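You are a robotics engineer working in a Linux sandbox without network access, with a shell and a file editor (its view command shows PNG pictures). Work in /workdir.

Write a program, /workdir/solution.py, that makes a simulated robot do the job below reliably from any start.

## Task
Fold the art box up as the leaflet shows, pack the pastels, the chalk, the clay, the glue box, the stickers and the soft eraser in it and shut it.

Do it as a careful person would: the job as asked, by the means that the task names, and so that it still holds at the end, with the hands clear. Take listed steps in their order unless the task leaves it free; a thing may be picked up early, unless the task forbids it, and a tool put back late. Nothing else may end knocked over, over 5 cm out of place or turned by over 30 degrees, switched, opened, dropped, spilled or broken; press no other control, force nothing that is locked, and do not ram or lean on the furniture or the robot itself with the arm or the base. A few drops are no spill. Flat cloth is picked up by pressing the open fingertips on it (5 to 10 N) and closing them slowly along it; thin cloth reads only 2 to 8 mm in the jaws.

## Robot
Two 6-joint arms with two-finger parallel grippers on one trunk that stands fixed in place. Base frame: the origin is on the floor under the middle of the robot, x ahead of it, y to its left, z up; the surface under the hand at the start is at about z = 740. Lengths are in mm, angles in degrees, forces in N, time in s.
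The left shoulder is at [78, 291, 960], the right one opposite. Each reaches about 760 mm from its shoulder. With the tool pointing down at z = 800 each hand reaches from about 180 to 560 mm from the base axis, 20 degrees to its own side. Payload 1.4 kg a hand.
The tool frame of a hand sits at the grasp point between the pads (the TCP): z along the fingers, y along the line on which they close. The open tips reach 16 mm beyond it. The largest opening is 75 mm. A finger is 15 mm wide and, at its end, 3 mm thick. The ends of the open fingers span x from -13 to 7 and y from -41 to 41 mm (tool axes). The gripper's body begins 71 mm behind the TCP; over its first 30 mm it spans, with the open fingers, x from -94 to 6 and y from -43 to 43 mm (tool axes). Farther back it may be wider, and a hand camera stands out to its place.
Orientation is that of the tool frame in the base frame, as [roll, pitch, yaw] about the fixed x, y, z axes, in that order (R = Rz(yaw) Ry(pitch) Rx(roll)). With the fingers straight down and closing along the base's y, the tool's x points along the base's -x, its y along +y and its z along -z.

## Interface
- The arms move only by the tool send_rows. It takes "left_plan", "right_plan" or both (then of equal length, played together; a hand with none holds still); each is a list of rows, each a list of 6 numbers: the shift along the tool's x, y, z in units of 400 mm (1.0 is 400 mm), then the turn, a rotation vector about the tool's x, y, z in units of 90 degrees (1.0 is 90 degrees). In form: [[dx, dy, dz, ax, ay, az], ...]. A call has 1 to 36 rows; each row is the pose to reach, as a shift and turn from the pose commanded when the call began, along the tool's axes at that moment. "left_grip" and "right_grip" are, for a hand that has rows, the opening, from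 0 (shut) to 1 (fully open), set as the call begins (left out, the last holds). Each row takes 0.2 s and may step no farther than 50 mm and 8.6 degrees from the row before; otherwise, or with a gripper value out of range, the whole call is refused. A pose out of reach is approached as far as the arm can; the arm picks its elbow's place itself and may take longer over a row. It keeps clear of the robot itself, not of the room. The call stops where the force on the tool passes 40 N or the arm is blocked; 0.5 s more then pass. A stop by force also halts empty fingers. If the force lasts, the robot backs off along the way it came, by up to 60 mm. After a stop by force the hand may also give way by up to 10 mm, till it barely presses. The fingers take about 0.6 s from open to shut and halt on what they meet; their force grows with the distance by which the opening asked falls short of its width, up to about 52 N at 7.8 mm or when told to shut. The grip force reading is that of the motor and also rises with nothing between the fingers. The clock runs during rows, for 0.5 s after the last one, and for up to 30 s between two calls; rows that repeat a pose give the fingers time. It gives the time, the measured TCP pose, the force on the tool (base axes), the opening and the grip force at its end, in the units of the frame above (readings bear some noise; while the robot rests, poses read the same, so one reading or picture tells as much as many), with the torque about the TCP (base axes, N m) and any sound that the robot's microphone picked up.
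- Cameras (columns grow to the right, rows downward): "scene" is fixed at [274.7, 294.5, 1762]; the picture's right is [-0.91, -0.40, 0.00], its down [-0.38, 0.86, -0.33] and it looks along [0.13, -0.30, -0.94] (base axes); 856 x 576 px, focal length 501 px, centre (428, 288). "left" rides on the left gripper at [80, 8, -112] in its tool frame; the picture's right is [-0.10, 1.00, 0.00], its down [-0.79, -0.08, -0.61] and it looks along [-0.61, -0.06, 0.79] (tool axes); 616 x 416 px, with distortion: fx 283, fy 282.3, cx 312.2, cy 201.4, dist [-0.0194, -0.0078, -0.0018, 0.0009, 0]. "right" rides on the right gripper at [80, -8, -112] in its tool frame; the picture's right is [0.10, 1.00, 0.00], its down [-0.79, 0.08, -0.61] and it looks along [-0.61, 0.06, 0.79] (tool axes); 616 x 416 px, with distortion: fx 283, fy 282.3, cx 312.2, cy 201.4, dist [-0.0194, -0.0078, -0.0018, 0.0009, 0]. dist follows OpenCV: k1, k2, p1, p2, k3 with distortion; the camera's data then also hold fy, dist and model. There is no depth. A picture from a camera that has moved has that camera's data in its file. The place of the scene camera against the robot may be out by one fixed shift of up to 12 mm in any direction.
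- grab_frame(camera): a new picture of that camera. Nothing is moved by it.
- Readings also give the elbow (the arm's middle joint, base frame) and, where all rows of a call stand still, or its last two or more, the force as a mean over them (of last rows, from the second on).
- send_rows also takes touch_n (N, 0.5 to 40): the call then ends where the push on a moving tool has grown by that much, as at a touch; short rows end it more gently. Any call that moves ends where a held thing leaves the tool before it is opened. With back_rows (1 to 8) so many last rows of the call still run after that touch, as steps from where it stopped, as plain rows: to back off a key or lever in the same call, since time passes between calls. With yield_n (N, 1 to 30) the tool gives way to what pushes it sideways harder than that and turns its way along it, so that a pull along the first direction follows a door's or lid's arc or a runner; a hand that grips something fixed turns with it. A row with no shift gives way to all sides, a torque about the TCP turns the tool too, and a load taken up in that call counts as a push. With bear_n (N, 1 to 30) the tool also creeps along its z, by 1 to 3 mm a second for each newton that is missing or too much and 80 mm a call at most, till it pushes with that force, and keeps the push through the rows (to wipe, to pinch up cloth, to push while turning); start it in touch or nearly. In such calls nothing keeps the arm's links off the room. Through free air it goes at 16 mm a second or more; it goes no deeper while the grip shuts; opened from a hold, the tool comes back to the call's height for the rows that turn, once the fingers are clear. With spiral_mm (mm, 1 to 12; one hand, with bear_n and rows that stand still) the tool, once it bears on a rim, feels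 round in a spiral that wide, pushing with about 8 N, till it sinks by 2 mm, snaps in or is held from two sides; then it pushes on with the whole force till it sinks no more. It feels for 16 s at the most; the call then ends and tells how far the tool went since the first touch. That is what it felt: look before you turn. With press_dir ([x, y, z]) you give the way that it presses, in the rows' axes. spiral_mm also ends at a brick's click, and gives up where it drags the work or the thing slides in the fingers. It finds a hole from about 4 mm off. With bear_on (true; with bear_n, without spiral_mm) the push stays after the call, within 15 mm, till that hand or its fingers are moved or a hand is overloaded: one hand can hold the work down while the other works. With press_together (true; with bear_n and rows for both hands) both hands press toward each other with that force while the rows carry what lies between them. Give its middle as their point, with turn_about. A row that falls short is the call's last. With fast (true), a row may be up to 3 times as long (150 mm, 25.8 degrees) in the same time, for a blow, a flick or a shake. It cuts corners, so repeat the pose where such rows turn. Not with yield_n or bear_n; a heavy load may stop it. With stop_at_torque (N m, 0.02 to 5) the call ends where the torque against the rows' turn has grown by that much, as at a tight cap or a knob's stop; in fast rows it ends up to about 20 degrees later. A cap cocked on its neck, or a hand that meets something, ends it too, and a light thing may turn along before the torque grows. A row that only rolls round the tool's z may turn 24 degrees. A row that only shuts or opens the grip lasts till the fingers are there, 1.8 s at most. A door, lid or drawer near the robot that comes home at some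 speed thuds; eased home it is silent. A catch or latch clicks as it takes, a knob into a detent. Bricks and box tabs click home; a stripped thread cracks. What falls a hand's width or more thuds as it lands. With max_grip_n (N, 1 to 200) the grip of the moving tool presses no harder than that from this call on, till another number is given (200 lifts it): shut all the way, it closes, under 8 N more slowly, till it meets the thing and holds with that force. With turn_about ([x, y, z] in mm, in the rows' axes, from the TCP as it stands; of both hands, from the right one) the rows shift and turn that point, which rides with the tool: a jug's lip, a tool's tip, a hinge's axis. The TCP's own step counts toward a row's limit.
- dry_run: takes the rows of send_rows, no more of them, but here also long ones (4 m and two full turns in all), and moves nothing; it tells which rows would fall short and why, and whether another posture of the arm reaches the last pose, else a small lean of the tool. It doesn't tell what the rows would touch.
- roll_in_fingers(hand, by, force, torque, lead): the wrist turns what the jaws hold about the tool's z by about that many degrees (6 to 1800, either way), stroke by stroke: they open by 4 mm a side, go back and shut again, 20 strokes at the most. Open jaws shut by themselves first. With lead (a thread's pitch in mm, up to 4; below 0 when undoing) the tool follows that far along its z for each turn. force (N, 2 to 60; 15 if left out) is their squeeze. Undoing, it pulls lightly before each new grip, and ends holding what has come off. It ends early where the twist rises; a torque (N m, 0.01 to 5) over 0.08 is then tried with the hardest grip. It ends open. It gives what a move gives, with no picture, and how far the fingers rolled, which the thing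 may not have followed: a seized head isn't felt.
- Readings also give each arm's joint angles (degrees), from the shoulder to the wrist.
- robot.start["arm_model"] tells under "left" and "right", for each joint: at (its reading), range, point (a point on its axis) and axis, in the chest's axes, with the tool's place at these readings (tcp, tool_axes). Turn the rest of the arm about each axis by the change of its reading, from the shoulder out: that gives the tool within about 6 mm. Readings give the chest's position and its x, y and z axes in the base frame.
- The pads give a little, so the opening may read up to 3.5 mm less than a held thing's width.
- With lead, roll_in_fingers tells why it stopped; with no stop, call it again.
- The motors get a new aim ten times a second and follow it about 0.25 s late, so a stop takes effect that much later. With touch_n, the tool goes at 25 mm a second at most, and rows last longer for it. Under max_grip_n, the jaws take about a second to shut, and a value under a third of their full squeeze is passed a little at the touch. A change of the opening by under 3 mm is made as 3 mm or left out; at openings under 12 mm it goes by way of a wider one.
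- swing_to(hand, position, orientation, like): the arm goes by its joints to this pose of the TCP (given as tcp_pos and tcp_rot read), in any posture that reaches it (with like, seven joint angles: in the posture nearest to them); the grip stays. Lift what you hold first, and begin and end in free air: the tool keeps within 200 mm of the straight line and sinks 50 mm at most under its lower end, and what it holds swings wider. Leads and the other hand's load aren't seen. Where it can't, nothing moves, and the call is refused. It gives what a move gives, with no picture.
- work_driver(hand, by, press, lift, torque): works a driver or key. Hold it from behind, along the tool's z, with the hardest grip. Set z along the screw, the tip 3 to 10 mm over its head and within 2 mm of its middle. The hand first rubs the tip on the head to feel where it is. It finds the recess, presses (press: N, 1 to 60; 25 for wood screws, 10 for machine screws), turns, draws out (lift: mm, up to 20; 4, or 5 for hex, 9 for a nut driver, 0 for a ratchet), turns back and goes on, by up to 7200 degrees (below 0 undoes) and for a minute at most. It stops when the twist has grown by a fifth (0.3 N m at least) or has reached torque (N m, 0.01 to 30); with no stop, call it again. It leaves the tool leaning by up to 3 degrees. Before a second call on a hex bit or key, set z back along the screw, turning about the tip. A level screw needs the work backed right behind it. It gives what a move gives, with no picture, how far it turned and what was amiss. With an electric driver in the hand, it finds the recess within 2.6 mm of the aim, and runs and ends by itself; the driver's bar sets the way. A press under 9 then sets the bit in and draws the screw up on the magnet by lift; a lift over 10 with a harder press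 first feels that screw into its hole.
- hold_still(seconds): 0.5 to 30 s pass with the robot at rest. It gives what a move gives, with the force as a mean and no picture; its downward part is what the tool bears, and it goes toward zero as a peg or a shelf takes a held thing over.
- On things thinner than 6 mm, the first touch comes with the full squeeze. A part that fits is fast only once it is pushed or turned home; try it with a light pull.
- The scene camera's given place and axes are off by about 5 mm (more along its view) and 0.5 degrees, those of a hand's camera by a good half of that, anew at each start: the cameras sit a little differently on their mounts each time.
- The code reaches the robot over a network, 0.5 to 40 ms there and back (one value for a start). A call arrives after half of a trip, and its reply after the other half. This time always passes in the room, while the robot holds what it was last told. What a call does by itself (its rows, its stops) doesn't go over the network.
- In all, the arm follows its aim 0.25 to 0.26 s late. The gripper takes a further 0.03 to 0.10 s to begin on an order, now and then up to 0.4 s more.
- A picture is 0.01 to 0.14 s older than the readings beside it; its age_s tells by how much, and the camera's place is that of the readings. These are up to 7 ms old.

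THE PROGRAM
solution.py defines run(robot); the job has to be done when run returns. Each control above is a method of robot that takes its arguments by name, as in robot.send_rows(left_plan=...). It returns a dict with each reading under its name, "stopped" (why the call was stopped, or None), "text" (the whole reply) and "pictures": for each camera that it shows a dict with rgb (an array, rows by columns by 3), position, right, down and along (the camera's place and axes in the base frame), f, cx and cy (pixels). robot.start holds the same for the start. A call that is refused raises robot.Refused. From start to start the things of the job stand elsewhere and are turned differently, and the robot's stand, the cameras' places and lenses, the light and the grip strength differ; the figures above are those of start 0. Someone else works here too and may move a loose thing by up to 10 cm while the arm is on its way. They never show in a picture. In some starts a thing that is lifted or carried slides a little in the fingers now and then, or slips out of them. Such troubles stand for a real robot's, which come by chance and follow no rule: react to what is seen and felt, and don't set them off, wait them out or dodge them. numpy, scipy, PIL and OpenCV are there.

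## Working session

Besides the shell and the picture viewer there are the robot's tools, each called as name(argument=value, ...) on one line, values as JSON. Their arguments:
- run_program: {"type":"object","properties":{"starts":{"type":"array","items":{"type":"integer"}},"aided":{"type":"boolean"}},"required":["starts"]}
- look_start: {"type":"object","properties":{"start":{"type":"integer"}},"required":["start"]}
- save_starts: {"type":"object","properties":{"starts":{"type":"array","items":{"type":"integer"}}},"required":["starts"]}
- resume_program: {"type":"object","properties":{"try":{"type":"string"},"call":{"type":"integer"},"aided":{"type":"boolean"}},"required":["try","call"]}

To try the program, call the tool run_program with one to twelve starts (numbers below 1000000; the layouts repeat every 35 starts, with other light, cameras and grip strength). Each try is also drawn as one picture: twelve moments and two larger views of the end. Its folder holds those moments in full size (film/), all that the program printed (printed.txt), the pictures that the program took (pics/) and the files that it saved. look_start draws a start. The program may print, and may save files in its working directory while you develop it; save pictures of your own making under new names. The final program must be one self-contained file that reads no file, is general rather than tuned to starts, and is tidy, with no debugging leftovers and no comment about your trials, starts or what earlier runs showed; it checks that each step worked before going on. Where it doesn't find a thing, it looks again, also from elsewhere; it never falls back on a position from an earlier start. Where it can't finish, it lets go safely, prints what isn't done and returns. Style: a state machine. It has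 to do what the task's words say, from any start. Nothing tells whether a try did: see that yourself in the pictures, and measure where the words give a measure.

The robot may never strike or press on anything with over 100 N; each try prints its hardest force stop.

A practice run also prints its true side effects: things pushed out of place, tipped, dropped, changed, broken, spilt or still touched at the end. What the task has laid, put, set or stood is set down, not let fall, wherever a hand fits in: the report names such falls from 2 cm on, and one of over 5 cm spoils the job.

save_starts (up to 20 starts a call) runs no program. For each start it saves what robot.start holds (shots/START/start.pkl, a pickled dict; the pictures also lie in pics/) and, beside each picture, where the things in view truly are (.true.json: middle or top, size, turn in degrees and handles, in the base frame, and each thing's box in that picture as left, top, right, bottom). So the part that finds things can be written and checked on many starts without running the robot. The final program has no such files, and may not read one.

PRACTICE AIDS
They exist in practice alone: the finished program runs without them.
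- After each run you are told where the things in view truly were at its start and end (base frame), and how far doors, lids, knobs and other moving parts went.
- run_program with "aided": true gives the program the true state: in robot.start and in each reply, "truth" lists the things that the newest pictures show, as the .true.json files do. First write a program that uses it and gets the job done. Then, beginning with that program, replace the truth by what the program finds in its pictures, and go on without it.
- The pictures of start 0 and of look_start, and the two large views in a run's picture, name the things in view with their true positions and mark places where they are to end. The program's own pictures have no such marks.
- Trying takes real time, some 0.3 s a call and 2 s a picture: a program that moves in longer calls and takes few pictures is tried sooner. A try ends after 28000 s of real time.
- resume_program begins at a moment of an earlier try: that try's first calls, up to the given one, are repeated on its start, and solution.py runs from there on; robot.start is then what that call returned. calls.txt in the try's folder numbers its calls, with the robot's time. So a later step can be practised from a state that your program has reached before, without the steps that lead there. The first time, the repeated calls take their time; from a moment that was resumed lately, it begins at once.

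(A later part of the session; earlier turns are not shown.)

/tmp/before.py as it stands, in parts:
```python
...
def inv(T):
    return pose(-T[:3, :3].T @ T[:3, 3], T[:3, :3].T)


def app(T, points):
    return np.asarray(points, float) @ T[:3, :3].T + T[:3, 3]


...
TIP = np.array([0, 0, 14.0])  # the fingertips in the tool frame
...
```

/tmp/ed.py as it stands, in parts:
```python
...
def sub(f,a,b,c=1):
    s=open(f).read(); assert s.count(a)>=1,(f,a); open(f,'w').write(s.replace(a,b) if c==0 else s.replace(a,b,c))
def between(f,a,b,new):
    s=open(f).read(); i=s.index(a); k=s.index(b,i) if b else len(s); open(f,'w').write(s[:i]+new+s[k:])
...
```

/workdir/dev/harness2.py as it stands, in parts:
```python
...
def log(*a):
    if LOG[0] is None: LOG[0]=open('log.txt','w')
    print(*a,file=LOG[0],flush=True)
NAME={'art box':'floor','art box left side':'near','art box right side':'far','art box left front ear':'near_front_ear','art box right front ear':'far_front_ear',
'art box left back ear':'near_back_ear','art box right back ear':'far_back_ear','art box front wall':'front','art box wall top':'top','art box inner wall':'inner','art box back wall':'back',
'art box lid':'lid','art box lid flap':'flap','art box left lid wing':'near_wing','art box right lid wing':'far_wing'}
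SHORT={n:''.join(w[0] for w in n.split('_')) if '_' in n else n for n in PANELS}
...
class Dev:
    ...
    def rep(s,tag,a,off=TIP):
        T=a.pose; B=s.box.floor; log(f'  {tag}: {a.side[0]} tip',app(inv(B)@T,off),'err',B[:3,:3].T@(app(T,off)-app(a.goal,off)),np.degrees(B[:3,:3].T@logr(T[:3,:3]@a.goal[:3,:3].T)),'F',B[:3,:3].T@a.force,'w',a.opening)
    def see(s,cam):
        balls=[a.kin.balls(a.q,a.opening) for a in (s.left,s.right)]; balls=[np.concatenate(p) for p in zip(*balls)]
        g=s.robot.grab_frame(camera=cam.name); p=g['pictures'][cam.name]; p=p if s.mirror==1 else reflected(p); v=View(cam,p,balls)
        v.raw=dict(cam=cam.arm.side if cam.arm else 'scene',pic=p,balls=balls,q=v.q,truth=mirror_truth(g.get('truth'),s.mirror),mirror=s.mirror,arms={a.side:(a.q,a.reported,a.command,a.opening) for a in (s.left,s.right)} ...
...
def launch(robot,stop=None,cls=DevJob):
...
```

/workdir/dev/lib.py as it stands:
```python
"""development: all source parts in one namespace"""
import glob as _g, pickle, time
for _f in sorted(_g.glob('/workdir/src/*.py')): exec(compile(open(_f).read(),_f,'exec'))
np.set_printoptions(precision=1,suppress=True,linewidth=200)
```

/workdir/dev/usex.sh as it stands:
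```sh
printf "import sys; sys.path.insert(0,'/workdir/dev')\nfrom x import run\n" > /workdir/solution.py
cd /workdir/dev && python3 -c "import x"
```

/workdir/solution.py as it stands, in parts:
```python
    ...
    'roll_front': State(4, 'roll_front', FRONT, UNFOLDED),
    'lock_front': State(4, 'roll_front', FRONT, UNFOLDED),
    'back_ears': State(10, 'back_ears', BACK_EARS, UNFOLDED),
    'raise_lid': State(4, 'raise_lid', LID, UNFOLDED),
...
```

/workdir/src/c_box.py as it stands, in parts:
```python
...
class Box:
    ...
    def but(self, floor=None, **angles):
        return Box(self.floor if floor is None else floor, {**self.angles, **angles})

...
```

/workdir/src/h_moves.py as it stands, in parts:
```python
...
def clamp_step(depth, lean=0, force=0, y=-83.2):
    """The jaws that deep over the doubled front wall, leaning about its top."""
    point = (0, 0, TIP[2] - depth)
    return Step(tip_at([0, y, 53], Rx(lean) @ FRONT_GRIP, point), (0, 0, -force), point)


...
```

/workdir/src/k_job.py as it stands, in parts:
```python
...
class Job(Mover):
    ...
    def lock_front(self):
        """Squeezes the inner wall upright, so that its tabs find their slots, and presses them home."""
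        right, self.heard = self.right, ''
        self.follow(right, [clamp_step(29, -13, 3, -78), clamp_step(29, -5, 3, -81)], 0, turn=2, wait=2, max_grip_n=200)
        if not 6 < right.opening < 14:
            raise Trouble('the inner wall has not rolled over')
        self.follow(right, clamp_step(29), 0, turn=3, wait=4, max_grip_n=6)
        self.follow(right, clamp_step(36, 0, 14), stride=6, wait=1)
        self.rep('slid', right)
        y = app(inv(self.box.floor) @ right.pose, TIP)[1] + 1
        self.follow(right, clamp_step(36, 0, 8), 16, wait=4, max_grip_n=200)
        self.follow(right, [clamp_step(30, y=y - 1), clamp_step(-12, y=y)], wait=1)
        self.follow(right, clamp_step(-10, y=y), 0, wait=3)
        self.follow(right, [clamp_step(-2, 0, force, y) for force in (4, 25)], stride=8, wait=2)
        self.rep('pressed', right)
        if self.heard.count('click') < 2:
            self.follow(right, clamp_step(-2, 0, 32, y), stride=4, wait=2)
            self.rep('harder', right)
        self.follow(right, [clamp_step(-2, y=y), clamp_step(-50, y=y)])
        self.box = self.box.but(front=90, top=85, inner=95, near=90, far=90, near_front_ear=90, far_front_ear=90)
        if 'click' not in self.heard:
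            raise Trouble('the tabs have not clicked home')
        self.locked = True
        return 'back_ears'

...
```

```bash
cd /workdir; sed -n 190,257p src/f_body.py; grep -n "def follow" -A8 src/j_work.py; grep -n "def grip" -A8 src/*.py | head -12
```

```text
            if best is None or spare > best[1]:
                best = way, spare
            if spare >= 0:
                break
        return best

    def travel(self, arm, goal, opening=None):
        """Goes to a pose through free air."""
        for skip in (0, 10, 30):
            way, spare = self.route(arm, goal, max(arm.opening, opening or 0), skip)
            if spare < -22:
                raise NoWay(f'there is no free way for the {arm.name} arm')
            arm.goal, commands = goal, list(arm.plain.forward(way[(len(way) - 1) % 2::2]))
            try:
                self.play({arm: commands}, {} if opening is None else {arm: opening}, 49 if arm.load is None else 26, 8.4)
            except NoWay:
                continue
            if arm.adrift or (gap(arm.command, arm.reported) > [20, 8]).any():
                self.anchor(arm)
            return
        raise NoWay(f'the {arm.name} arm does not get where it should')

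    def go(self, paths, openings=(), **options):
        """Moves one arm or both along straight lines through their steps."""
        paths = {arm: steps(path) for arm, path in paths.items()}
        commands = {arm: [arm.command_for(step) for step in path] for arm, path in paths.items()}
        for arm, path in paths.items():
            arm.goal = path[-1].pose
        self.play(commands, dict(openings), **options)

    def grip(self, arm, opening, wait=3, **options):
        self.play({arm: [arm.command]}, {arm: opening}, wait=wait, **options)

    def play(self, commands, openings, stride=25, turn=8, wait=0, **options):
        """Sends the commanded poses as rows; wait rows more repeat the last."""
        rows = {arm: [arm.command] for arm in commands}
        for k in range(max(map(len, commands.values()))):
            legs = {arm: (rows[arm][-1], path[min(k, len(path) - 1)]) for arm, path in commands.items()}
            count = max(1, math.ceil(max((gap(*leg) / [stride, turn]).max() for leg in legs.values())))
            for arm, leg in legs.items():
                rows[arm] += [blend(*leg, (i + 1) / count) for i in range(count)]
        rows = {arm: path[1:] + path[-1:] * wait for arm, path in rows.items()}
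        while any(rows.values()):
            call, done = dict(options), 36
            for arm, path in rows.items():
                shifts = [arm.reflect(inv(arm.command) @ row) for row in path[:done]]
                call[arm.name + '_plan'] = [np.r_[T[:3, 3] / 400, logr(T[:3, :3]) / (np.pi / 2)].tolist() for T in shifts]
                if arm in openings:
                    call[arm.name + '_grip'] = float(np.clip(openings[arm] / OPEN, 0, 1))
                arm.holding = openings.get(arm, 0) == 0 and (arm.holding or openings.get(arm) == 0) and arm.opening > 0.7
            reply = self.note(self.robot.send_rows(**call))
            stop = reply['stopped'] or ''
            short = re.search(r'out of reach.*\(row (\d+):.*short by ([\d.]+) mm and ([\d.]+)', reply['text'])
            for arm, path in rows.items():
                if stop:
                    arm.command = arm.reported
                elif short:
                    before, row = ([arm.command] + path)[:int(short[1]) + 1][-2:]
                    arm.command = blend(row, before, min((np.float32(short.groups()[1:]) / (gap(before, row) + 1)).max(), 1))
                else:
                    arm.command = path[:done][-1]
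                arm.adrift |= bool(stop or short)
            if 'left the tool' in stop and not any(arm.holding and arm.name in stop for arm in rows):
                done = int(re.search(r'row (\d+)', stop + ' row 1')[1])  # the fingers only lost touch with something
                return self.play({arm: path[min(done, len(path) - 1):] for arm, path in rows.items()}, openings, stride, turn, **options)
            if stop or short:
                raise Trouble(f'an arm was {stop}') if stop else NoWay('a move fell short')
            rows = {arm: path[done:] for arm, path in rows.items()}
11:    def follow(self, arm, path, opening=None, **options):
12-        """Moves through steps that are given in the box's frame."""
13-        self.go({arm: steps(path, self.box.floor)}, {} if opening is None else {arm: opening}, **options)
14-
15:    def follow_both(self, left_path, right_path, openings=(), **options):
16-        self.go({self.left: steps(left_path, self.box.floor), self.right: steps(right_path, self.box.floor)}, openings, **options)
17-
18-    def approach(self, arm, path, opening):
19-        self.travel(arm, self.box.floor @ steps(path)[0].pose, opening)
20-
21-    def lift_off(self, arm, height=60):
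22-        self.go({arm: [up(arm.pose, 5), up(arm.pose, height)]})
23-
src/f_body.py:220:    def grip(self, arm, opening, wait=3, **options):
src/f_body.py-221-        self.play({arm: [arm.command]}, {arm: opening}, wait=wait, **options)
src/f_body.py-222-
src/f_body.py-223-    def play(self, commands, openings, stride=25, turn=8, wait=0, **options):
src/f_body.py-224-        """Sends the commanded poses as rows; wait rows more repeat the last."""
src/f_body.py-225-        rows = {arm: [arm.command] for arm in commands}
src/f_body.py-226-        for k in range(max(map(len, commands.values()))):
src/f_body.py-227-            legs = {arm: (rows[arm][-1], path[min(k, len(path) - 1)]) for arm, path in commands.items()}
src/f_body.py-228-            count = max(1, math.ceil(max((gap(*leg) / [stride, turn]).max() for leg in legs.values())))
```

```bash
cd /workdir; cat > dev/x.py <<'E'
from harness2 import *
class X(DevJob):
    def tell(s,tag):
        V=[s.see(c) for c in (s.scene,s.left.camera,s.right.camera)]
        T={NAME[t['name']]:t for v in V for t in v.raw['truth'] if t['name'] in NAME}
        log('  T',tag,{SHORT[k]:round(T[k]['now'],1) for k in ('front','top','inner','near_front_ear','far_front_ear') if k in T},T['floor']['centre'] if 'floor' in T else '')
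        s.rep('    ',s.right)
    def follow(s,arm,*a,**k):
        super().follow(arm,*a,**k)
        if arm is s.right and s.working in('lock_front',): s.tell(s.working)
def run(robot): launch(robot,'back_ears',X)
import harness2; harness2.MAXREC=0
E
sh dev/usex.sh; cat solution.py
```

```text
import sys; sys.path.insert(0,'/workdir/dev')
from x import run
```

resume_program(try="087_start2433", call=205, aided=true)

```text
start 2433: the program ran to its end; ended at 422 s after 32 calls; force stops 0; side effects: art box is still touched; art box back is still touched; picture: runs/089_start2433/film.png
truly, at the start (base frame, mm): art box middle [391.0, 58.0, 741.0], turned 0.0 degrees; pastels middle [464.0, 501.0, 748.0], turned 71.0 degrees; art box inside top [391.0, 59.0, 743.0], turned 0.0 degrees; chalk middle [658.0, 325.0, 750.0], turned -161.0 degrees; clay middle [620.0, 460.0, 749.0], turned 82.0 degrees; glue box middle [668.0, -281.0, 750.0], turned -37.0 degrees; stickers middle [513.0, -237.0, 750.0], turned -68.0 degrees; soft eraser middle [329.0, -288.0, 748.0], turned -168.0 degrees; art box inner wall middle [391.0, -115.0, 741.0], turned to -0.0 degrees (shut 90.0, open 0.0); art box left front ear middle [263.0, -55.0, 741.0], turned to -0.0 degrees (shut 90.0, open 0.0); art box wall top middle [391.0, -86.0, 741.0], turned to -0.0 degrees (shut 90.0, open 0.0); art box front wall middle [391.0, -56.0, 741.0], turned to -0.0 degrees (shut 90.0, open 0.0); art box left side middle [263.0, 58.0, 741.0], turned to 0.0 degrees (shut 90.0, open 0.0); art box right front ear middle [519.0, -55.0, 741.0], turned to -0.0 degrees (shut 90.0, open 0.0); art box lid flap middle [391.0, 382.0, 741.0], turned to 0.0 degrees (shut 90.0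, open 0.0); art box right side middle [519.0, 57.0, 741.0], turned to 0.0 degrees (shut 90.0, open 0.0)
truly, at the end (base frame, mm): art box middle [409.0, -3.0, 741.0], turned -20.0 degrees; pastels middle [464.0, 501.0, 748.0], turned 71.0 degrees; art box inside top [410.0, -2.0, 743.0], turned -20.0 degrees; chalk middle [344.0, 517.0, 750.0], turned -180.0 degrees; clay middle [620.0, 460.0, 749.0], turned 82.0 degrees; glue box middle [668.0, -281.0, 750.0], turned -37.0 degrees; stickers middle [513.0, -237.0, 750.0], turned -68.0 degrees; soft eraser middle [329.0, -288.0, 748.0], turned -168.0 degrees; art box back wall middle [448.0, 103.0, 742.0], turned to 0.2 degrees (shut 90.0, open 0.0); art box wall top middle [381.0, -82.0, 795.0], turned to 79.1 degrees (shut 90.0, open 0.0); art box inner wall middle [382.0, -78.0, 770.0], turned to 100.0 degrees (shut 90.0, open 0.0); art box front wall middle [380.0, -85.0, 768.0], turned to 89.6 degrees (shut 90.0, open 0.0); art box right back ear middle [558.0, 56.0, 768.0], turned to -38.9 degrees (shut 90.0, open 0.0); art box left back ear middle [332.0, 137.0, 768.0], turned to -39.6 degrees (shut 90.0, open 0.0); art box lid middle [484.0, 205.0, 742.0], turned to -0.2 degrees (shut 90.0, open 0.0); art box right side middle [505.0, -38.0, 768.0], turned to 89.8 degrees (shut 90.0, open 0.0)
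truly, parts that move: art box inner wall turns from 90 (shut) to 0 (open) degrees: -0 at the start, -0 to 120.8 on the way, 100 at the end; art box left front ear turns from 90 (shut) to 0 (open) degrees: -0 at the start, -78.1 to 145.4 on the way, 90 at the end; art box wall top turns from 90 (shut) to 0 (open) degrees: -0 at the start, -0 to 96.4 on the way, 79.1 at the end; art box front wall turns from 90 (shut) to 0 (open) degrees: -0 at the start, -0 to 90.5 on the way, 89.6 at the end; art box left side turns from 90 (shut) to 0 (open) degrees: 0 at the start, 0 to 161.1 on the way, 89.8 at the end; art box right front ear turns from 90 (shut) to 0 (open) degrees: -0 at the start, -76.1 to 145.5 on the way, 90 at the end; art box lid flap turns from 90 (shut) to 0 (open) degrees: 0 at the start, 0 to 0 on the way, 0 at the end; art box right side turns from 90 (shut) to 0 (open) degrees: 0 at the start, 0 to 160.7 on the way, 89.8 at the end
```

resume_program(try="087_start2445", call=230, aided=true)

```text
start 2445: the program ran to its end; ended at 457 s after 32 calls; force stops 0; side effects: art box is still touched; picture: runs/090_start2445/film.png
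truly, at the start (base frame, mm): art box middle [480.0, 93.0, 741.0], turned 180.0 degrees; pastels middle [323.0, 320.0, 748.0], turned 72.0 degrees; art box inside top [480.0, 91.0, 743.0], turned 180.0 degrees; chalk middle [426.0, 375.0, 750.0], turned -2.0 degrees; clay middle [690.0, 363.0, 749.0], turned -121.0 degrees; glue box middle [331.0, -416.0, 750.0], turned 100.0 degrees; stickers middle [627.0, -324.0, 750.0], turned 29.0 degrees; soft eraser middle [475.0, -385.0, 748.0], turned -62.0 degrees; art box right side middle [352.0, 93.0, 741.0], turned to 0.0 degrees (shut 90.0, open 0.0); art box right front ear middle [352.0, 206.0, 741.0], turned to -0.0 degrees (shut 90.0, open 0.0); art box right back ear middle [351.0, -19.0, 741.0], turned to 0.0 degrees (shut 90.0, open 0.0); art box front wall middle [480.0, 206.0, 741.0], turned to -0.0 degrees (shut 90.0, open 0.0); art box wall top middle [480.0, 236.0, 741.0], turned to -0.0 degrees (shut 90.0, open 0.0); art box inner wall middle [480.0, 265.0, 741.0], turned to -0.0 degrees (shut 90.0, open 0.0); art box back wall middle [479.0, -20.0, 741.0], turned to -0.0 degrees (shut 90.0, open 0.0); art box lid flap middle [479.0, -232.0, 741.0], turned to 0.0 degrees (shut 90.0, open 0.0)
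truly, at the end (base frame, mm): art box middle [408.0, 50.0, 741.0], turned -160.0 degrees; pastels middle [350.0, 500.0, 748.0], turned 180.0 degrees; art box inside top [409.0, 49.0, 743.0], turned -160.0 degrees; chalk middle [426.0, 375.0, 750.0], turned -2.0 degrees; clay middle [690.0, 363.0, 749.0], turned -121.0 degrees; glue box middle [331.0, -416.0, 750.0], turned 100.0 degrees; stickers middle [627.0, -324.0, 750.0], turned 29.0 degrees; soft eraser middle [475.0, -385.0, 748.0], turned -62.0 degrees; art box back wall middle [446.0, -56.0, 742.0], turned to 0.3 degrees (shut 90.0, open 0.0); art box wall top middle [380.0, 129.0, 795.0], turned to 86.7 degrees (shut 90.0, open 0.0); art box inner wall middle [381.0, 125.0, 769.0], turned to 92.5 degrees (shut 90.0, open 0.0); art box front wall middle [379.0, 132.0, 768.0], turned to 89.5 degrees (shut 90.0, open 0.0); art box right back ear middle [331.0, -90.0, 768.0], turned to -39.2 degrees (shut 90.0, open 0.0); art box left back ear middle [557.0, -9.0, 768.0], turned to -38.3 degrees (shut 90.0, open 0.0); art box right side middle [312.0, 16.0, 768.0], turned to 89.8 degrees (shut 90.0, open 0.0); art box lid middle [483.0, -158.0, 742.0], turned to -0.3 degrees (shut 90.0, open 0.0)
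truly, parts that move: art box right side turns from 90 (shut) to 0 (open) degrees: 0 at the start, 0 to 160.9 on the way, 89.8 at the end; art box right front ear turns from 90 (shut) to 0 (open) degrees: -0 at the start, -77.5 to 145 on the way, 90 at the end; art box right back ear turns from 90 (shut) to 0 (open) degrees: 0 at the start, -77.5 to 0 on the way, -39.2 at the end; art box front wall turns from 90 (shut) to 0 (open) degrees: -0 at the start, -0 to 90.5 on the way, 89.5 at the end; art box wall top turns from 90 (shut) to 0 (open) degrees: -0 at the start, -0 to 96.4 on the way, 86.7 at the end; art box inner wall turns from 90 (shut) to 0 (open) degrees: -0 at the start, -0 to 120.3 on the way, 92.5 at the end; art box back wall turns from 90 (shut) to 0 (open) degrees: -0 at the start, -0.2 to 3.8 on the way, 0.3 at the end; art box lid flap turns from 90 (shut) to 0 (open) degrees: 0 at the start, 0 to 0 on the way, 0 at the end
```

```bash
cd /workdir; for d in $(ls -d runs/* | tail -2); do echo $d; cut -c1-170 $d/log.txt; done
```

```text
runs/089_start2433
resume /workdir/runs/087_start2433/k2_lock_front_405.60.pkl 405.6
  T lock_front {'front': 90.5, 'top': 58.7, 'inner': 120.8, 'nfe': 90.0, 'ffe': 90.0} [409.0, -3.0, 741.0]
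      : r tip [ -1.4 -82.1  28. ] err [-1.4  1.4  3.9] [ 0.5  0.3 -0.3] F [-0.1 -1.7  5. ] w 9.0
  T lock_front {'front': 90.2, 'top': 64.7, 'inner': 115.1} [409.0, -3.0, 741.0]
      : r tip [ -0.5 -82.1  27.7] err [-0.5  1.1  3.7] [ 0.2 -0.1  0. ] F [-0.2  1.1  2.6] w 9.0
   >> ['heard: click, click']
  T lock_front {'front': 89.7, 'top': 80.2, 'inner': 100.2} [409.0, -3.0, 741.0]
      : r tip [  0.6 -83.   11.9] err [ 0.6  0.2 -5.1] [-0.3 -0.5  0. ] F [-0.8  0.5 11. ] w 9.2
  slid: r tip [  0.6 -83.   11.9] err [ 0.6  0.2 -5.1] [-0.3 -0.5  0. ] F [-0.8  0.5 11. ] w 9.2
  T lock_front {'front': 89.6, 'top': 79.3, 'inner': 100.1} [409.0, -3.0, 741.0]
      : r tip [ -0.5 -85.6   8. ] err [-0.5 -2.4 -9. ] [-0.5 -0.6  0. ] F [-2.  -0.4  1.3] w 16.5
  T lock_front {'front': 89.6, 'top': 79.1, 'inner': 100.0} [409.0, -3.0, 741.0]
      : r tip [ -1.1 -83.3  61.4] err [-1.1 -1.3 -3.6] [-0.3  0.   0. ] F [ 0.1 -0.9 -0.3] w 16.3
  T lock_front {'front': 89.6, 'top': 79.1, 'inner': 100.0} [409.0, -3.0, 741.0]
      : r tip [ -0.5 -82.6  63.2] err [-0.5 -0.5  0.2] [-0.3  0.   0. ] F [ 0.  -0.6  0.3] w 0.0
  T lock_front {'front': 89.6, 'top': 79.1, 'inner': 100.0} [409.0, -3.0, 741.0]
      : r tip [ -0.1 -84.9  51.9] err [-0.1 -2.9 -3.1] [-0.8 -0.3  0. ] F [ 0.1  0.9 24.8] w 0.0
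  pressed: r tip [ -0.1 -84.9  51.9] err [-0.1 -2.9 -3.1] [-0.8 -0.3  0. ] F [ 0.1  0.9 24.8] w 0.0
  T lock_front {'front': 89.6, 'top': 79.1, 'inner': 100.0} [409.0, -3.0, 741.0]
      : r tip [ -0.6 -82.5 101.2] err [-0.6 -0.5 -1.8] [-0.1  0.   0.1] F [ 0.4 -0.1 -0.7] w 0.0
== back_ears at call 234, 422 s, cpu 0.9
runs/090_start2445
resume /workdir/runs/087_start2445/k2_lock_front_440.40.pkl 440.4
  T lock_front {'front': 90.5, 'top': 59.2, 'inner': 120.3, 'nfe': 90.0, 'ffe': 90.0} [408.0, -50.0, 741.0]
      : r tip [ -2.8 -81.4  25.3] err [-2.8  2.1  1.2] [ 0.6  0.9 -0.3] F [ 0.1 -2.2  4.5] w 9.3
  T lock_front {'front': 90.2, 'top': 66.2, 'inner': 113.7} [408.0, -50.0, 741.0]
      : r tip [ -1.8 -82.2  25. ] err [-1.8  1.   1. ] [-0.2  0.2  0. ] F [-0.4  0.3  0.6] w 9.0
   >> ['heard: click, click']
  T lock_front {'front': 89.6, 'top': 80.9, 'inner': 99.5} [408.0, -50.0, 741.0]
      : r tip [  0.2 -82.9   7.1] err [ 0.2  0.3 -9.9] [-0.2 -0.6 -0.1] F [-0.5  1.2  8.4] w 9.3
  slid: r tip [  0.2 -82.9   7.1] err [ 0.2  0.3 -9.9] [-0.2 -0.6 -0.1] F [-0.5  1.2  8.4] w 9.3
  T lock_front {'front': 89.6, 'top': 80.2, 'inner': 98.9} [408.0, -50.0, 741.0]
      : r tip [ -2.1 -85.3   1.6] err [ -2.1  -2.1 -15.4] [-0.7  0.2 -0.1] F [-0.8  0.9  1. ] w 16.3
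  T lock_front {'front': 89.6, 'top': 80.2, 'inner': 98.9} [408.0, -50.0, 741.0]
      : r tip [ -1.3 -83.6  62.4] err [-1.3 -1.7 -2.6] [-0.2  0.2 -0.2] F [-1.4  0.3 -1.8] w 16.3
  T lock_front {'front': 89.6, 'top': 80.2, 'inner': 98.9} [408.0, -50.0, 741.0]
      : r tip [ -0.6 -82.6  62.6] err [-0.6 -0.7 -0.4] [-0.1  0.1 -0.2] F [ 0.4 -0.8 -0.9] w 0.0
  T lock_front {'front': 89.5, 'top': 86.7, 'inner': 92.5} [408.0, -50.0, 741.0]
      : r tip [  0.7 -82.4  52.2] err [ 0.7 -0.5 -2.8] [-0.3 -0.3 -0.1] F [-0.1  0.4 25.7] w 0.0
  pressed: r tip [  0.7 -82.4  52.2] err [ 0.7 -0.5 -2.8] [-0.3 -0.3 -0.1] F [-0.1  0.4 25.7] w 0.0
  T lock_front {'front': 89.5, 'top': 86.7, 'inner': 92.5} [408.0, -50.0, 741.0]
      : r tip [  0.6 -80.8 101. ] err [ 0.6  1.1 -2. ] [ 0.1  0.1 -0.1] F [-0.9  0.2 -0.9] w 0.0
== back_ears at call 259, 457 s, cpu 0.9
```

```bash
cd /workdir; cat > dev/x.py <<'E'
from harness2 import *
class X(DevJob):
    def tell(s,tag):
        V=[s.see(c) for c in (s.scene,s.right.camera)]
        T={NAME[t['name']]:t for v in V for t in v.raw['truth'] if t['name'] in NAME}
        return {SHORT[k]:round(T[k]['now'],1) for k in ('front','top') if k in T}
    def lock_front(self):
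        right, self.heard = self.right, ''
        self.follow(right, [clamp_step(29, -13, 3, -78), clamp_step(29, -5, 3, -81)], 0, turn=2, wait=2, max_grip_n=200)
        self.follow(right, clamp_step(29), 0, turn=3, wait=4, max_grip_n=6)
        y0 = app(inv(self.box.floor) @ right.pose, TIP)[1]
        self.follow(right, clamp_step(36, 0, 14), stride=6, wait=1)
        y = app(inv(self.box.floor) @ right.pose, TIP)[1] + 1
        log('y0',round(y0,1),'y',round(y-1,1),self.tell(''))
        self.follow(right, clamp_step(36, 0, 8), 16, wait=4, max_grip_n=200)
        self.follow(right, [clamp_step(30, y=y - 1), clamp_step(-12, y=y)], wait=1)
        self.follow(right, clamp_step(-10, y=y), 0, wait=3)
        for d in range(0,9):
            self.follow(right, clamp_step(-10, y=y+d),wait=1); a=app(inv(self.box.floor) @ right.pose, TIP)
            self.follow(right, [clamp_step(-2, 0, force, y+d) for force in (4, 25)], stride=8, wait=2)
            b=app(inv(self.box.floor) @ right.pose, TIP); F=right.force[2]
            self.follow(right, [clamp_step(-2, y=y+d),clamp_step(-10, y=y+d)])
            log('d',d,a[1:],b[1:],round(F),self.tell(''))
            if b[2]<47: break
        return 'back_ears'
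def run(robot): launch(robot,'back_ears',X)
import harness2; harness2.MAXREC=0
E
sh dev/usex.sh
```

```text
(no output)
```

resume_program(try="087_start2433", call=205, aided=true)

```text
start 2433: the program ran to its end; ended at 466 s after 53 calls; force stops 0; side effects: art box is still touched; art box back is still touched; picture: runs/091_start2433/film.png
truly, at the start (base frame, mm): art box middle [391.0, 58.0, 741.0], turned 0.0 degrees; pastels middle [464.0, 501.0, 748.0], turned 71.0 degrees; art box inside top [391.0, 59.0, 743.0], turned 0.0 degrees; chalk middle [658.0, 325.0, 750.0], turned -161.0 degrees; clay middle [620.0, 460.0, 749.0], turned 82.0 degrees; glue box middle [668.0, -281.0, 750.0], turned -37.0 degrees; stickers middle [513.0, -237.0, 750.0], turned -68.0 degrees; soft eraser middle [329.0, -288.0, 748.0], turned -168.0 degrees; art box inner wall middle [391.0, -115.0, 741.0], turned to -0.0 degrees (shut 90.0, open 0.0); art box left front ear middle [263.0, -55.0, 741.0], turned to -0.0 degrees (shut 90.0, open 0.0); art box wall top middle [391.0, -86.0, 741.0], turned to -0.0 degrees (shut 90.0, open 0.0); art box front wall middle [391.0, -56.0, 741.0], turned to -0.0 degrees (shut 90.0, open 0.0); art box left side middle [263.0, 58.0, 741.0], turned to 0.0 degrees (shut 90.0, open 0.0); art box right front ear middle [519.0, -55.0, 741.0], turned to -0.0 degrees (shut 90.0, open 0.0); art box lid flap middle [391.0, 382.0, 741.0], turned to 0.0 degrees (shut 90.0, open 0.0); art box right side middle [519.0, 57.0, 741.0], turned to 0.0 degrees (shut 90.0, open 0.0)
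truly, at the end (base frame, mm): art box middle [409.0, -3.0, 741.0], turned -20.0 degrees; pastels middle [464.0, 501.0, 748.0], turned 71.0 degrees; art box inside top [410.0, -2.0, 743.0], turned -20.0 degrees; chalk middle [344.0, 517.0, 750.0], turned -180.0 degrees; clay middle [620.0, 460.0, 749.0], turned 82.0 degrees; glue box middle [668.0, -281.0, 750.0], turned -37.0 degrees; stickers middle [513.0, -237.0, 750.0], turned -68.0 degrees; soft eraser middle [329.0, -288.0, 748.0], turned -168.0 degrees; art box wall top middle [381.0, -82.0, 794.0], turned to 93.5 degrees (shut 90.0, open 0.0); art box back wall middle [448.0, 103.0, 742.0], turned to 0.2 degrees (shut 90.0, open 0.0); art box inner wall middle [382.0, -78.0, 768.0], turned to 85.7 degrees (shut 90.0, open 0.0); art box front wall middle [380.0, -85.0, 768.0], turned to 89.5 degrees (shut 90.0, open 0.0); art box right back ear middle [558.0, 56.0, 768.0], turned to -38.9 degrees (shut 90.0, open 0.0); art box left back ear middle [332.0, 137.0, 768.0], turned to -39.6 degrees (shut 90.0, open 0.0); art box lid middle [484.0, 205.0, 742.0], turned to -0.2 degrees (shut 90.0, open 0.0); art box right side middle [505.0, -38.0, 768.0], turned to 89.8 degrees (shut 90.0, open 0.0)
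truly, parts that move: art box inner wall turns from 90 (shut) to 0 (open) degrees: -0 at the start, -0 to 120.8 on the way, 85.7 at the end; art box left front ear turns from 90 (shut) to 0 (open) degrees: -0 at the start, -0 to -0 on the way, -0 at the end; art box wall top turns from 90 (shut) to 0 (open) degrees: -0 at the start, -0 to 96.4 on the way, 93.5 at the end; art box front wall turns from 90 (shut) to 0 (open) degrees: -0 at the start, -0 to 90.5 on the way, 89.5 at the end; art box left side turns from 90 (shut) to 0 (open) degrees: 0 at the start, 0 to 90 on the way, 89.8 at the end; art box right front ear turns from 90 (shut) to 0 (open) degrees: -0 at the start, -0 to -0 on the way, -0 at the end; art box lid flap turns from 90 (shut) to 0 (open) degrees: 0 at the start, 0 to 0 on the way, 0 at the end; art box right side turns from 90 (shut) to 0 (open) degrees: 0 at the start, 0 to 89.8 on the way, 89.8 at the end
```

resume_program(try="087_start2444", call=175, aided=true)

```text
start 2444: the program ran to its end; ended at 404 s after 53 calls; force stops 0; side effects: art box is still touched; picture: runs/092_start2444/film.png
truly, at the start (base frame, mm): art box middle [463.0, -37.0, 741.0], turned 22.0 degrees; pastels middle [392.0, 411.0, 748.0], turned 6.0 degrees; art box inside top [463.0, -36.0, 743.0], turned 22.0 degrees; chalk middle [503.0, 341.0, 750.0], turned 148.0 degrees; clay middle [614.0, 285.0, 749.0], turned 37.0 degrees; glue box middle [420.0, -359.0, 750.0], turned -107.0 degrees; stickers middle [533.0, -353.0, 750.0], turned 56.0 degrees; soft eraser middle [644.0, -244.0, 748.0], turned -68.0 degrees; art box left side middle [344.0, -85.0, 741.0], turned to 0.0 degrees (shut 90.0, open 0.0); art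 box left front ear middle [387.0, -190.0, 741.0], turned to -0.0 degrees (shut 90.0, open 0.0); art box left lid wing middle [270.0, 127.0, 741.0], turned to 0.0 degrees (shut 90.0, open 0.0); art box lid middle [380.0, 168.0, 741.0], turned to -0.0 degrees (shut 90.0, open 0.0); art box left back ear middle [302.0, 19.0, 741.0], turned to 0.0 degrees (shut 90.0, open 0.0); art box lid flap middle [341.0, 264.0, 741.0], turned to 0.0 degrees (shut 90.0, open 0.0); art box back wall middle [421.0, 68.0, 741.0], turned to -0.0 degrees (shut 90.0, open 0.0); art box front wall middle [506.0, -142.0, 741.0], turned to -0.0 degrees (shut 90.0, open 0.0)
truly, at the end (base frame, mm): art box middle [393.0, -67.0, 741.0], turned -10.0 degrees; pastels middle [392.0, 411.0, 748.0], turned 6.0 degrees; art box inside top [393.0, -66.0, 743.0], turned -10.0 degrees; chalk middle [503.0, 341.0, 750.0], turned 148.0 degrees; clay middle [614.0, 285.0, 749.0], turned 37.0 degrees; glue box middle [420.0, -359.0, 750.0], turned -107.0 degrees; stickers middle [533.0, -353.0, 750.0], turned 56.0 degrees; soft eraser middle [644.0, -244.0, 748.0], turned -68.0 degrees; art box wall top middle [378.0, -150.0, 794.0], turned to 92.8 degrees (shut 90.0, open 0.0); art box back wall middle [412.0, 44.0, 742.0], turned to 0.0 degrees (shut 90.0, open 0.0); art box inner wall middle [379.0, -146.0, 768.0], turned to 86.4 degrees (shut 90.0, open 0.0); art box front wall middle [378.0, -153.0, 768.0], turned to 89.5 degrees (shut 90.0, open 0.0); art box left front ear middle [307.0, -137.0, 768.0], turned to 89.6 degrees (shut 90.0, open 0.0); art box right back ear middle [528.0, 18.0, 768.0], turned to -35.3 degrees (shut 90.0, open 0.0); art box left back ear middle [293.0, 58.0, 768.0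], turned to -38.3 degrees (shut 90.0, open 0.0); art box left side middle [293.0, -50.0, 768.0], turned to 89.7 degrees (shut 90.0, open 0.0)
truly, parts that move: art box left side turns from 90 (shut) to 0 (open) degrees: 0 at the start, -0.5 to 160.8 on the way, 89.7 at the end; art box left front ear turns from 90 (shut) to 0 (open) degrees: -0 at the start, -76.9 to 145.2 on the way, 89.6 at the end; art box left lid wing turns from 90 (shut) to 0 (open) degrees: 0 at the start, 0 to 0.1 on the way, 0.1 at the end; art box lid turns from 90 (shut) to 0 (open) degrees: -0 at the start, -0 to -0 on the way, -0 at the end; art box left back ear turns from 90 (shut) to 0 (open) degrees: 0 at the start, -76.8 to 0 on the way, -38.3 at the end; art box lid flap turns from 90 (shut) to 0 (open) degrees: 0 at the start, 0 to 0 on the way, 0 at the end; art box back wall turns from 90 (shut) to 0 (open) degrees: -0 at the start, -1.5 to 2.1 on the way, 0 at the end; art box front wall turns from 90 (shut) to 0 (open) degrees: -0 at the start, -0 to 90.5 on the way, 89.5 at the end
```

resume_program(try="087_start2428", call=175, aided=true)

```text
start 2428: the program ran to its end; ended at 410 s after 53 calls; force stops 0; side effects: art box is still touched; picture: runs/093_start2428/film.png
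truly, at the start (base frame, mm): art box middle [450.0, -109.0, 741.0], turned 6.0 degrees; pastels middle [441.0, 440.0, 748.0], turned -10.0 degrees; art box inside top [450.0, -108.0, 743.0], turned 6.0 degrees; chalk middle [491.0, 299.0, 750.0], turned 139.0 degrees; clay middle [621.0, 215.0, 749.0], turned -49.0 degrees; glue box middle [431.0, -386.0, 750.0], turned 53.0 degrees; stickers middle [711.0, -451.0, 750.0], turned 41.0 degrees; soft eraser middle [645.0, -360.0, 748.0], turned 78.0 degrees; art box left front ear middle [334.0, -234.0, 741.0], turned to -0.0 degrees (shut 90.0, open 0.0); art box left side middle [322.0, -122.0, 741.0], turned to 0.0 degrees (shut 90.0, open 0.0); art box front wall middle [461.0, -222.0, 741.0], turned to -0.0 degrees (shut 90.0, open 0.0); art box wall top middle [464.0, -252.0, 741.0], turned to -0.0 degrees (shut 90.0, open 0.0); art box inner wall middle [467.0, -281.0, 741.0], turned to -0.0 degrees (shut 90.0, open 0.0); art box left back ear middle [312.0, -10.0, 741.0], turned to 0.0 degrees (shut 90.0, open 0.0); art box back wall middle [439.0, 3.0, 741.0], turned to -0.0 degrees (shut 90.0, open 0.0); art box right front ear middle [588.0, -209.0, 741.0], turned to -0.0 degrees (shut 90.0, open 0.0)
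truly, at the end (base frame, mm): art box middle [398.0, -111.0, 742.0], turned -10.0 degrees; pastels middle [441.0, 440.0, 748.0], turned -10.0 degrees; art box inside top [398.0, -109.0, 743.0], turned -10.0 degrees; chalk middle [491.0, 299.0, 750.0], turned 139.0 degrees; clay middle [621.0, 215.0, 749.0], turned -49.0 degrees; glue box middle [431.0, -386.0, 750.0], turned 53.0 degrees; stickers middle [711.0, -451.0, 750.0], turned 41.0 degrees; soft eraser middle [645.0, -360.0, 748.0], turned 78.0 degrees; art box wall top middle [383.0, -193.0, 794.0], turned to 94.4 degrees (shut 90.0, open 0.0); art box back wall middle [418.0, 1.0, 742.0], turned to 0.0 degrees (shut 90.0, open 0.0); art box inner wall middle [384.0, -189.0, 768.0], turned to 84.8 degrees (shut 90.0, open 0.0); art box front wall middle [382.0, -196.0, 768.0], turned to 89.5 degrees (shut 90.0, open 0.0); art box right front ear middle [454.0, -205.0, 768.0], turned to 89.6 degrees (shut 90.0, open 0.0); art box left back ear middle [299.0, 15.0, 768.0], turned to -38.4 degrees (shut 90.0, open 0.0); art box right back ear middle [534.0, -27.0, 768.0], turned to -37.0 degrees (shut 90.0, open 0.0); art box left side middle [298.0, -93.0, 768.0], turned to 90.0 degrees (shut 90.0, open 0.0)
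truly, parts that move: art box left front ear turns from 90 (shut) to 0 (open) degrees: -0 at the start, -77.3 to 145.1 on the way, 89.6 at the end; art box left side turns from 90 (shut) to 0 (open) degrees: 0 at the start, -0.5 to 160.9 on the way, 90 at the end; art box front wall turns from 90 (shut) to 0 (open) degrees: -0 at the start, -0 to 90.5 on the way, 89.5 at the end; art box wall top turns from 90 (shut) to 0 (open) degrees: -0 at the start, -0 to 97.5 on the way, 94.4 at the end; art box inner wall turns from 90 (shut) to 0 (open) degrees: -0 at the start, -0 to 120.2 on the way, 84.8 at the end; art box left back ear turns from 90 (shut) to 0 (open) degrees: 0 at the start, -77.3 to 0.1 on the way, -38.4 at the end; art box back wall turns from 90 (shut) to 0 (open) degrees: -0 at the start, -0 to 2.9 on the way, 0 at the end; art box right front ear turns from 90 (shut) to 0 (open) degrees: -0 at the start, -49.5 to 145.9 on the way, 89.6 at the end
```

```bash
cd /workdir; for d in $(ls -d runs/* | tail -3); do echo $d; cut -c1-170 $d/log.txt; done
```

```text
runs/091_start2433
resume /workdir/runs/087_start2433/k2_lock_front_405.60.pkl 405.6
y0 -82.1 y -83.0 {'front': 89.7, 'top': 78.8}
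   >> ['heard: click, click']
d 0 [-83.2  60.5] [-84.6  51.4] 26 {'front': 89.5, 'top': 80.6}
d 1 [-83.1  59.5] [-83.3  51.8] 25 {'front': 89.5, 'top': 80.6}
d 2 [-82.4  58.7] [-82.5  51.6] 25 {'front': 89.5, 'top': 83.8}
d 3 [-81.2  59.9] [-81.6  51.5] 24 {'front': 89.5, 'top': 87.2}
d 4 [-80.4  59. ] [-81.5  50.9] 24 {'front': 89.5, 'top': 88.6}
d 5 [-79.8  58.6] [-80.6  51.2] 25 {'front': 89.5, 'top': 89.8}
d 6 [-79.3  58.8] [-79.3  50.5] 25 {'front': 89.5, 'top': 93.3}
d 7 [-77.5  58.4] [-77.8  50.6] 25 {'front': 89.5, 'top': 93.6}
d 8 [-76.6  59.5] [-77.2  49. ] 24 {'front': 89.5, 'top': 93.5}
== back_ears at call 256, 466 s, cpu 1.0
runs/092_start2444
resume /workdir/runs/087_start2444/k2_lock_front_348.10.pkl 348.1
y0 -82.9 y -83.3 {'front': 89.7, 'top': 78.8}
   >> ['heard: click, click']
d 0 [-83.1  62.1] [-84.  51.] 25 {'front': 89.5, 'top': 81.0}
d 1 [-82.4  59.3] [-82.7  50.6] 24 {'front': 89.5, 'top': 81.3}
d 2 [-83.6  57.9] [-81.3  50.5] 24 {'front': 89.5, 'top': 86.6}
d 3 [-80.3  60.5] [-81.9  49.7] 25 {'front': 89.5, 'top': 90.9}
d 4 [-80.9  58.1] [-81.2  50. ] 24 {'front': 89.5, 'top': 90.9}
d 5 [-79.6  58.4] [-78.8  49.6] 26 {'front': 89.5, 'top': 92.4}
d 6 [-78.5  58.4] [-78.1  47.8] 23 {'front': 89.5, 'top': 92.5}
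d 7 [-76.6  59.6] [-78.7  47.3] 24 {'front': 89.5, 'top': 92.8}
  OFF right [28.6  5.6] call 225 [ 24.   38.2 101.7  37.7  91.3  34.5] [ 23.6  40.2 103.   39.1  94.3  33.9]
d 8 [-76.1  59. ] [-72.2  17.7] 6 {'front': 89.5, 'top': 92.8}
== back_ears at call 226, 404 s, cpu 1.1
runs/093_start2428
resume /workdir/runs/087_start2428/k2_lock_front_352.80.pkl 352.8
   >> ['heard: click, click']
y0 -84.2 y -85.4 {'front': 89.7, 'top': 81.3}
d 0 [-86.4  62.5] [-86.   55.7] 27 {'front': 89.5, 'top': 80.8}
d 1 [-84.8  59.8] [-84.3  55.2] 28 {'front': 89.5, 'top': 87.7}
d 2 [-82.7  60.3] [-83.8  54.6] 27 {'front': 89.5, 'top': 90.7}
d 3 [-82.6  61. ] [-81.9  54.7] 28 {'front': 89.5, 'top': 93.9}
d 4 [-81.2  61.4] [-83.   54.6] 27 {'front': 89.5, 'top': 94.3}
d 5 [-80.7  60.3] [-81.3  54.2] 27 {'front': 89.5, 'top': 94.6}
d 6 [-80.3  59.7] [-80.6  54.3] 26 {'front': 89.5, 'top': 94.7}
d 7 [-79.1  60.8] [-78.9  52.5] 26 {'front': 89.5, 'top': 94.6}
  OFF right [27.2  5.1] call 225 [ 16.2  39.4 101.6  40.2  88.8  28.7] [ 15.6  41.4 102.8  41.4  91.5  28.1]
d 8 [-78.3  59.2] [-71.8  18.1] 5 {'front': 89.5, 'top': 94.4}
== back_ears at call 226, 410 s, cpu 1.0
```

```bash
cd /workdir; cat > dev/e21.py <<'E'
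from ed import *
between(K,"        self.follow(right, clamp_step(-10, y=y), 0, wait=3)\n","        self.box = self.box.but(front=90, top=85",
"""        self.press_wall(y, 25)
        if self.heard.count('click') < 2:
            self.press_wall(y, 32)
        self.press_wall(y + 4, 25)
        self.follow(right, clamp_step(-50, y=y + 4))
""")
sub(K,"""    def lock_front(self):
        \"\"\"Squeezes the inner wall upright, so that its tabs find their slots, and presses them home.\"\"\"
""","""    def press_wall(self, y, force):
        \"\"\"Presses on top of the doubled wall with the shut fingers.\"\"\"
        self.follow(self.right, clamp_step(-10, y=y), 0, wait=3)
        self.follow(self.right, [clamp_step(-2, 0, push, y) for push in (4, force)], stride=8, wait=2)
        self.rep('pressed', self.right)
        self.follow(self.right, [clamp_step(-2, y=y), clamp_step(-10, y=y)])

    def lock_front(self):
        \"\"\"Squeezes the inner wall upright, so that its tabs find their slots, and presses them home.

        They click a little before they are right down, so a last press comes over the inner wall itself.
        \"\"\"
""")
sub(K,"front=90, top=85, inner=95,","front=90, top=90, inner=90,")
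E
cat dev/ed.py; cd dev; python3 e21.py; grep -n "def press_wall" -A38 ../src/k_job.py; grep -n "top=8\|inner=9\|top=9" ../src/*.py
python3 - <<'E'
import cv2,json,glob,numpy as np
im=cv2.imread('/workdir/runs/088_start3000/film/00_0s.png'); print(im.shape)
cv2.imwrite('/tmp/l.png',cv2.resize(im[0:330,140:450],None,fx=3.5,fy=3.5,interpolation=cv2.INTER_CUBIC))
E
```

```text
import re,os
os.chdir('/workdir')
def sub(f,a,b,c=1):
    s=open(f).read(); assert s.count(a)>=1,(f,a); open(f,'w').write(s.replace(a,b) if c==0 else s.replace(a,b,c))
def between(f,a,b,new):
    s=open(f).read(); i=s.index(a); k=s.index(b,i) if b else len(s); open(f,'w').write(s[:i]+new+s[k:])
A,B,C,D,ET,EW,F,H,I,W,K=['src/'+n+'.py' for n in 'a_math b_arm c_box d_view e_track e_where f_body h_moves i_survey j_work k_job'.split()]
327:    def press_wall(self, y, force):
328-        """Presses on top of the doubled wall with the shut fingers."""
329-        self.follow(self.right, clamp_step(-10, y=y), 0, wait=3)
330-        self.follow(self.right, [clamp_step(-2, 0, push, y) for push in (4, force)], stride=8, wait=2)
331-        self.rep('pressed', self.right)
332-        self.follow(self.right, [clamp_step(-2, y=y), clamp_step(-10, y=y)])
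333-
334-    def lock_front(self):
335-        """Squeezes the inner wall upright, so that its tabs find their slots, and presses them home.
336-
337-        They click a little before they are right down, so a last press comes over the inner wall itself.
338-        """
339-        right, self.heard = self.right, ''
340-        self.follow(right, [clamp_step(29, -13, 3, -78), clamp_step(29, -5, 3, -81)], 0, turn=2, wait=2, max_grip_n=200)
341-        if not 6 < right.opening < 14:
342-            raise Trouble('the inner wall has not rolled over')
343-        self.follow(right, clamp_step(29), 0, turn=3, wait=4, max_grip_n=6)
344-        self.follow(right, clamp_step(36, 0, 14), stride=6, wait=1)
345-        self.rep('slid', right)
346-        y = app(inv(self.box.floor) @ right.pose, TIP)[1] + 1
347-        self.follow(right, clamp_step(36, 0, 8), 16, wait=4, max_grip_n=200)
348-        self.follow(right, [clamp_step(30, y=y - 1), clamp_step(-12, y=y)], wait=1)
349-        self.press_wall(y, 25)
350-        if self.heard.count('click') < 2:
351-            self.press_wall(y, 32)
352-        self.press_wall(y + 4, 25)
353-        self.follow(right, clamp_step(-50, y=y + 4))
354-        self.box = self.box.but(front=90, top=90, inner=90, near=90, far=90, near_front_ear=90, far_front_ear=90)
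355-        if 'click' not in self.heard:
356-            raise Trouble('the tabs have not clicked home')
357-        self.locked = True
358-        return 'back_ears'
359-
360-    def back_ears(self):
361-        self.hold_front()
362-        ear = next((ear for ear in ('near_back_ear', 'far_back_ear') if self.box.angles[ear] < 75), None)
363-        if ear is None:
364-            return 'raise_lid'
365-        self.sweep(self.left, self.choose(self.left, sweep_ways(self.box, ear)))
../src/k_job.py:354:        self.box = self.box.but(front=90, top=90, inner=90, near=90, far=90, near_front_ear=90, far_front_ear=90)
(400, 640, 3)
```

View /tmp/l.png

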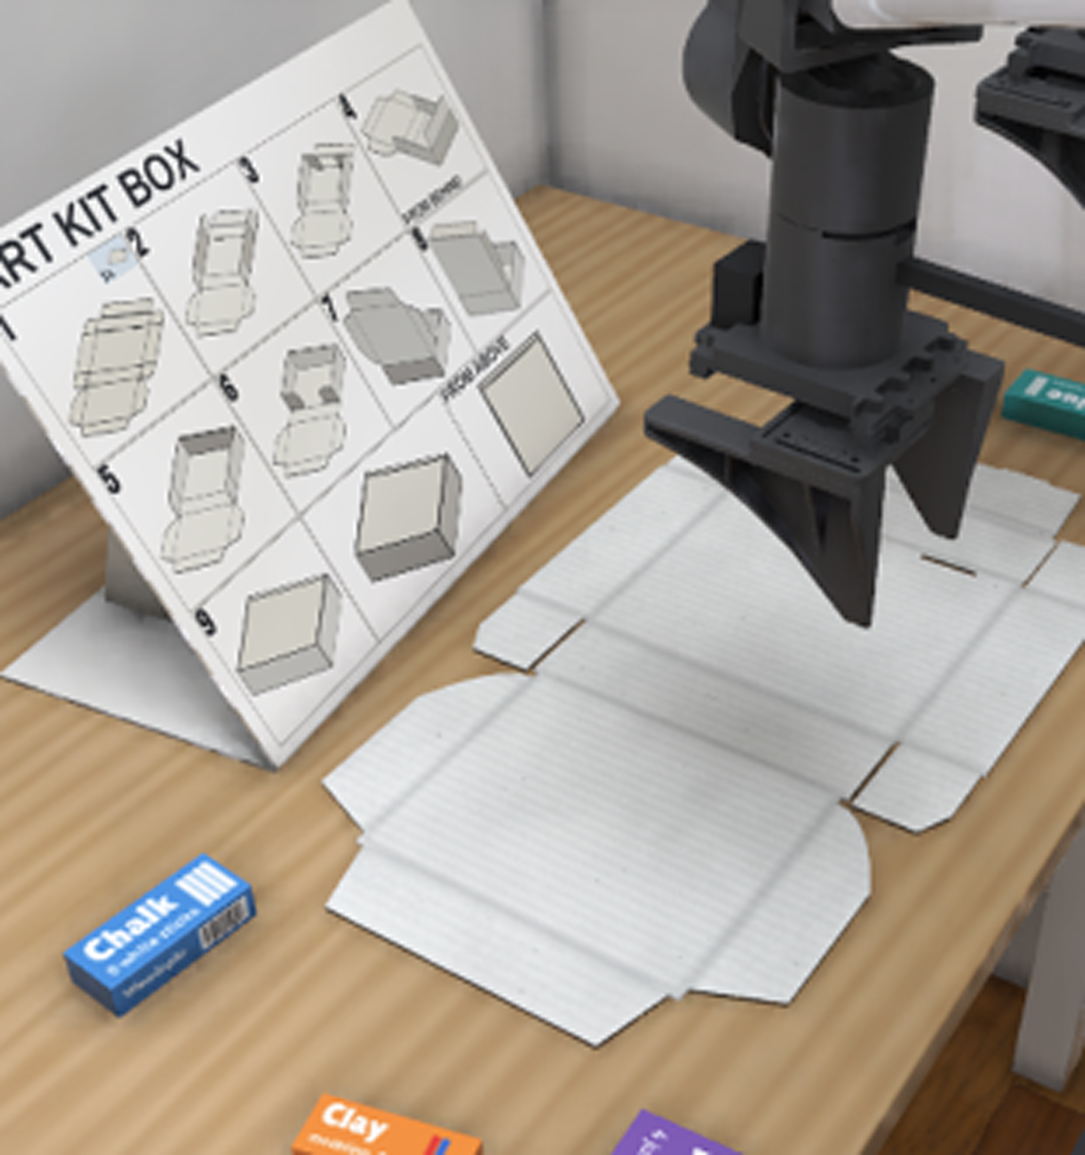

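```bash
cd /workdir/dev; cat > e22.py <<'E'
from ed import *
sub(K,"""        if self.heard.count('click') < 2:
            self.press_wall(y, 32)
        self.press_wall(y + 4, 25)
""","""        self.press_wall(y + 4, 25)
        if self.heard.count('click') < 2:
            self.press_wall(y + 4, 32)
""")
sub(K,"so a last press comes over","so a second press comes over")
E
python3 e22.py; python3 mk2.py back_ears; cat ../solution.py; sed -n 327,358p ../src/k_job.py
```

```text
import sys; sys.path.insert(0,'/workdir/dev')
from harness2 import *
def run(robot): launch(robot,'back_ears')
    def press_wall(self, y, force):
        """Presses on top of the doubled wall with the shut fingers."""
        self.follow(self.right, clamp_step(-10, y=y), 0, wait=3)
        self.follow(self.right, [clamp_step(-2, 0, push, y) for push in (4, force)], stride=8, wait=2)
        self.rep('pressed', self.right)
        self.follow(self.right, [clamp_step(-2, y=y), clamp_step(-10, y=y)])

    def lock_front(self):
        """Squeezes the inner wall upright, so that its tabs find their slots, and presses them home.

        They click a little before they are right down, so a second press comes over the inner wall itself.
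        """
        right, self.heard = self.right, ''
        self.follow(right, [clamp_step(29, -13, 3, -78), clamp_step(29, -5, 3, -81)], 0, turn=2, wait=2, max_grip_n=200)
        if not 6 < right.opening < 14:
            raise Trouble('the inner wall has not rolled over')
        self.follow(right, clamp_step(29), 0, turn=3, wait=4, max_grip_n=6)
        self.follow(right, clamp_step(36, 0, 14), stride=6, wait=1)
        self.rep('slid', right)
        y = app(inv(self.box.floor) @ right.pose, TIP)[1] + 1
        self.follow(right, clamp_step(36, 0, 8), 16, wait=4, max_grip_n=200)
        self.follow(right, [clamp_step(30, y=y - 1), clamp_step(-12, y=y)], wait=1)
        self.press_wall(y, 25)
        self.press_wall(y + 4, 25)
        if self.heard.count('click') < 2:
            self.press_wall(y + 4, 32)
        self.follow(right, clamp_step(-50, y=y + 4))
        self.box = self.box.but(front=90, top=90, inner=90, near=90, far=90, near_front_ear=90, far_front_ear=90)
        if 'click' not in self.heard:
            raise Trouble('the tabs have not clicked home')
        self.locked = True
        return 'back_ears'
```

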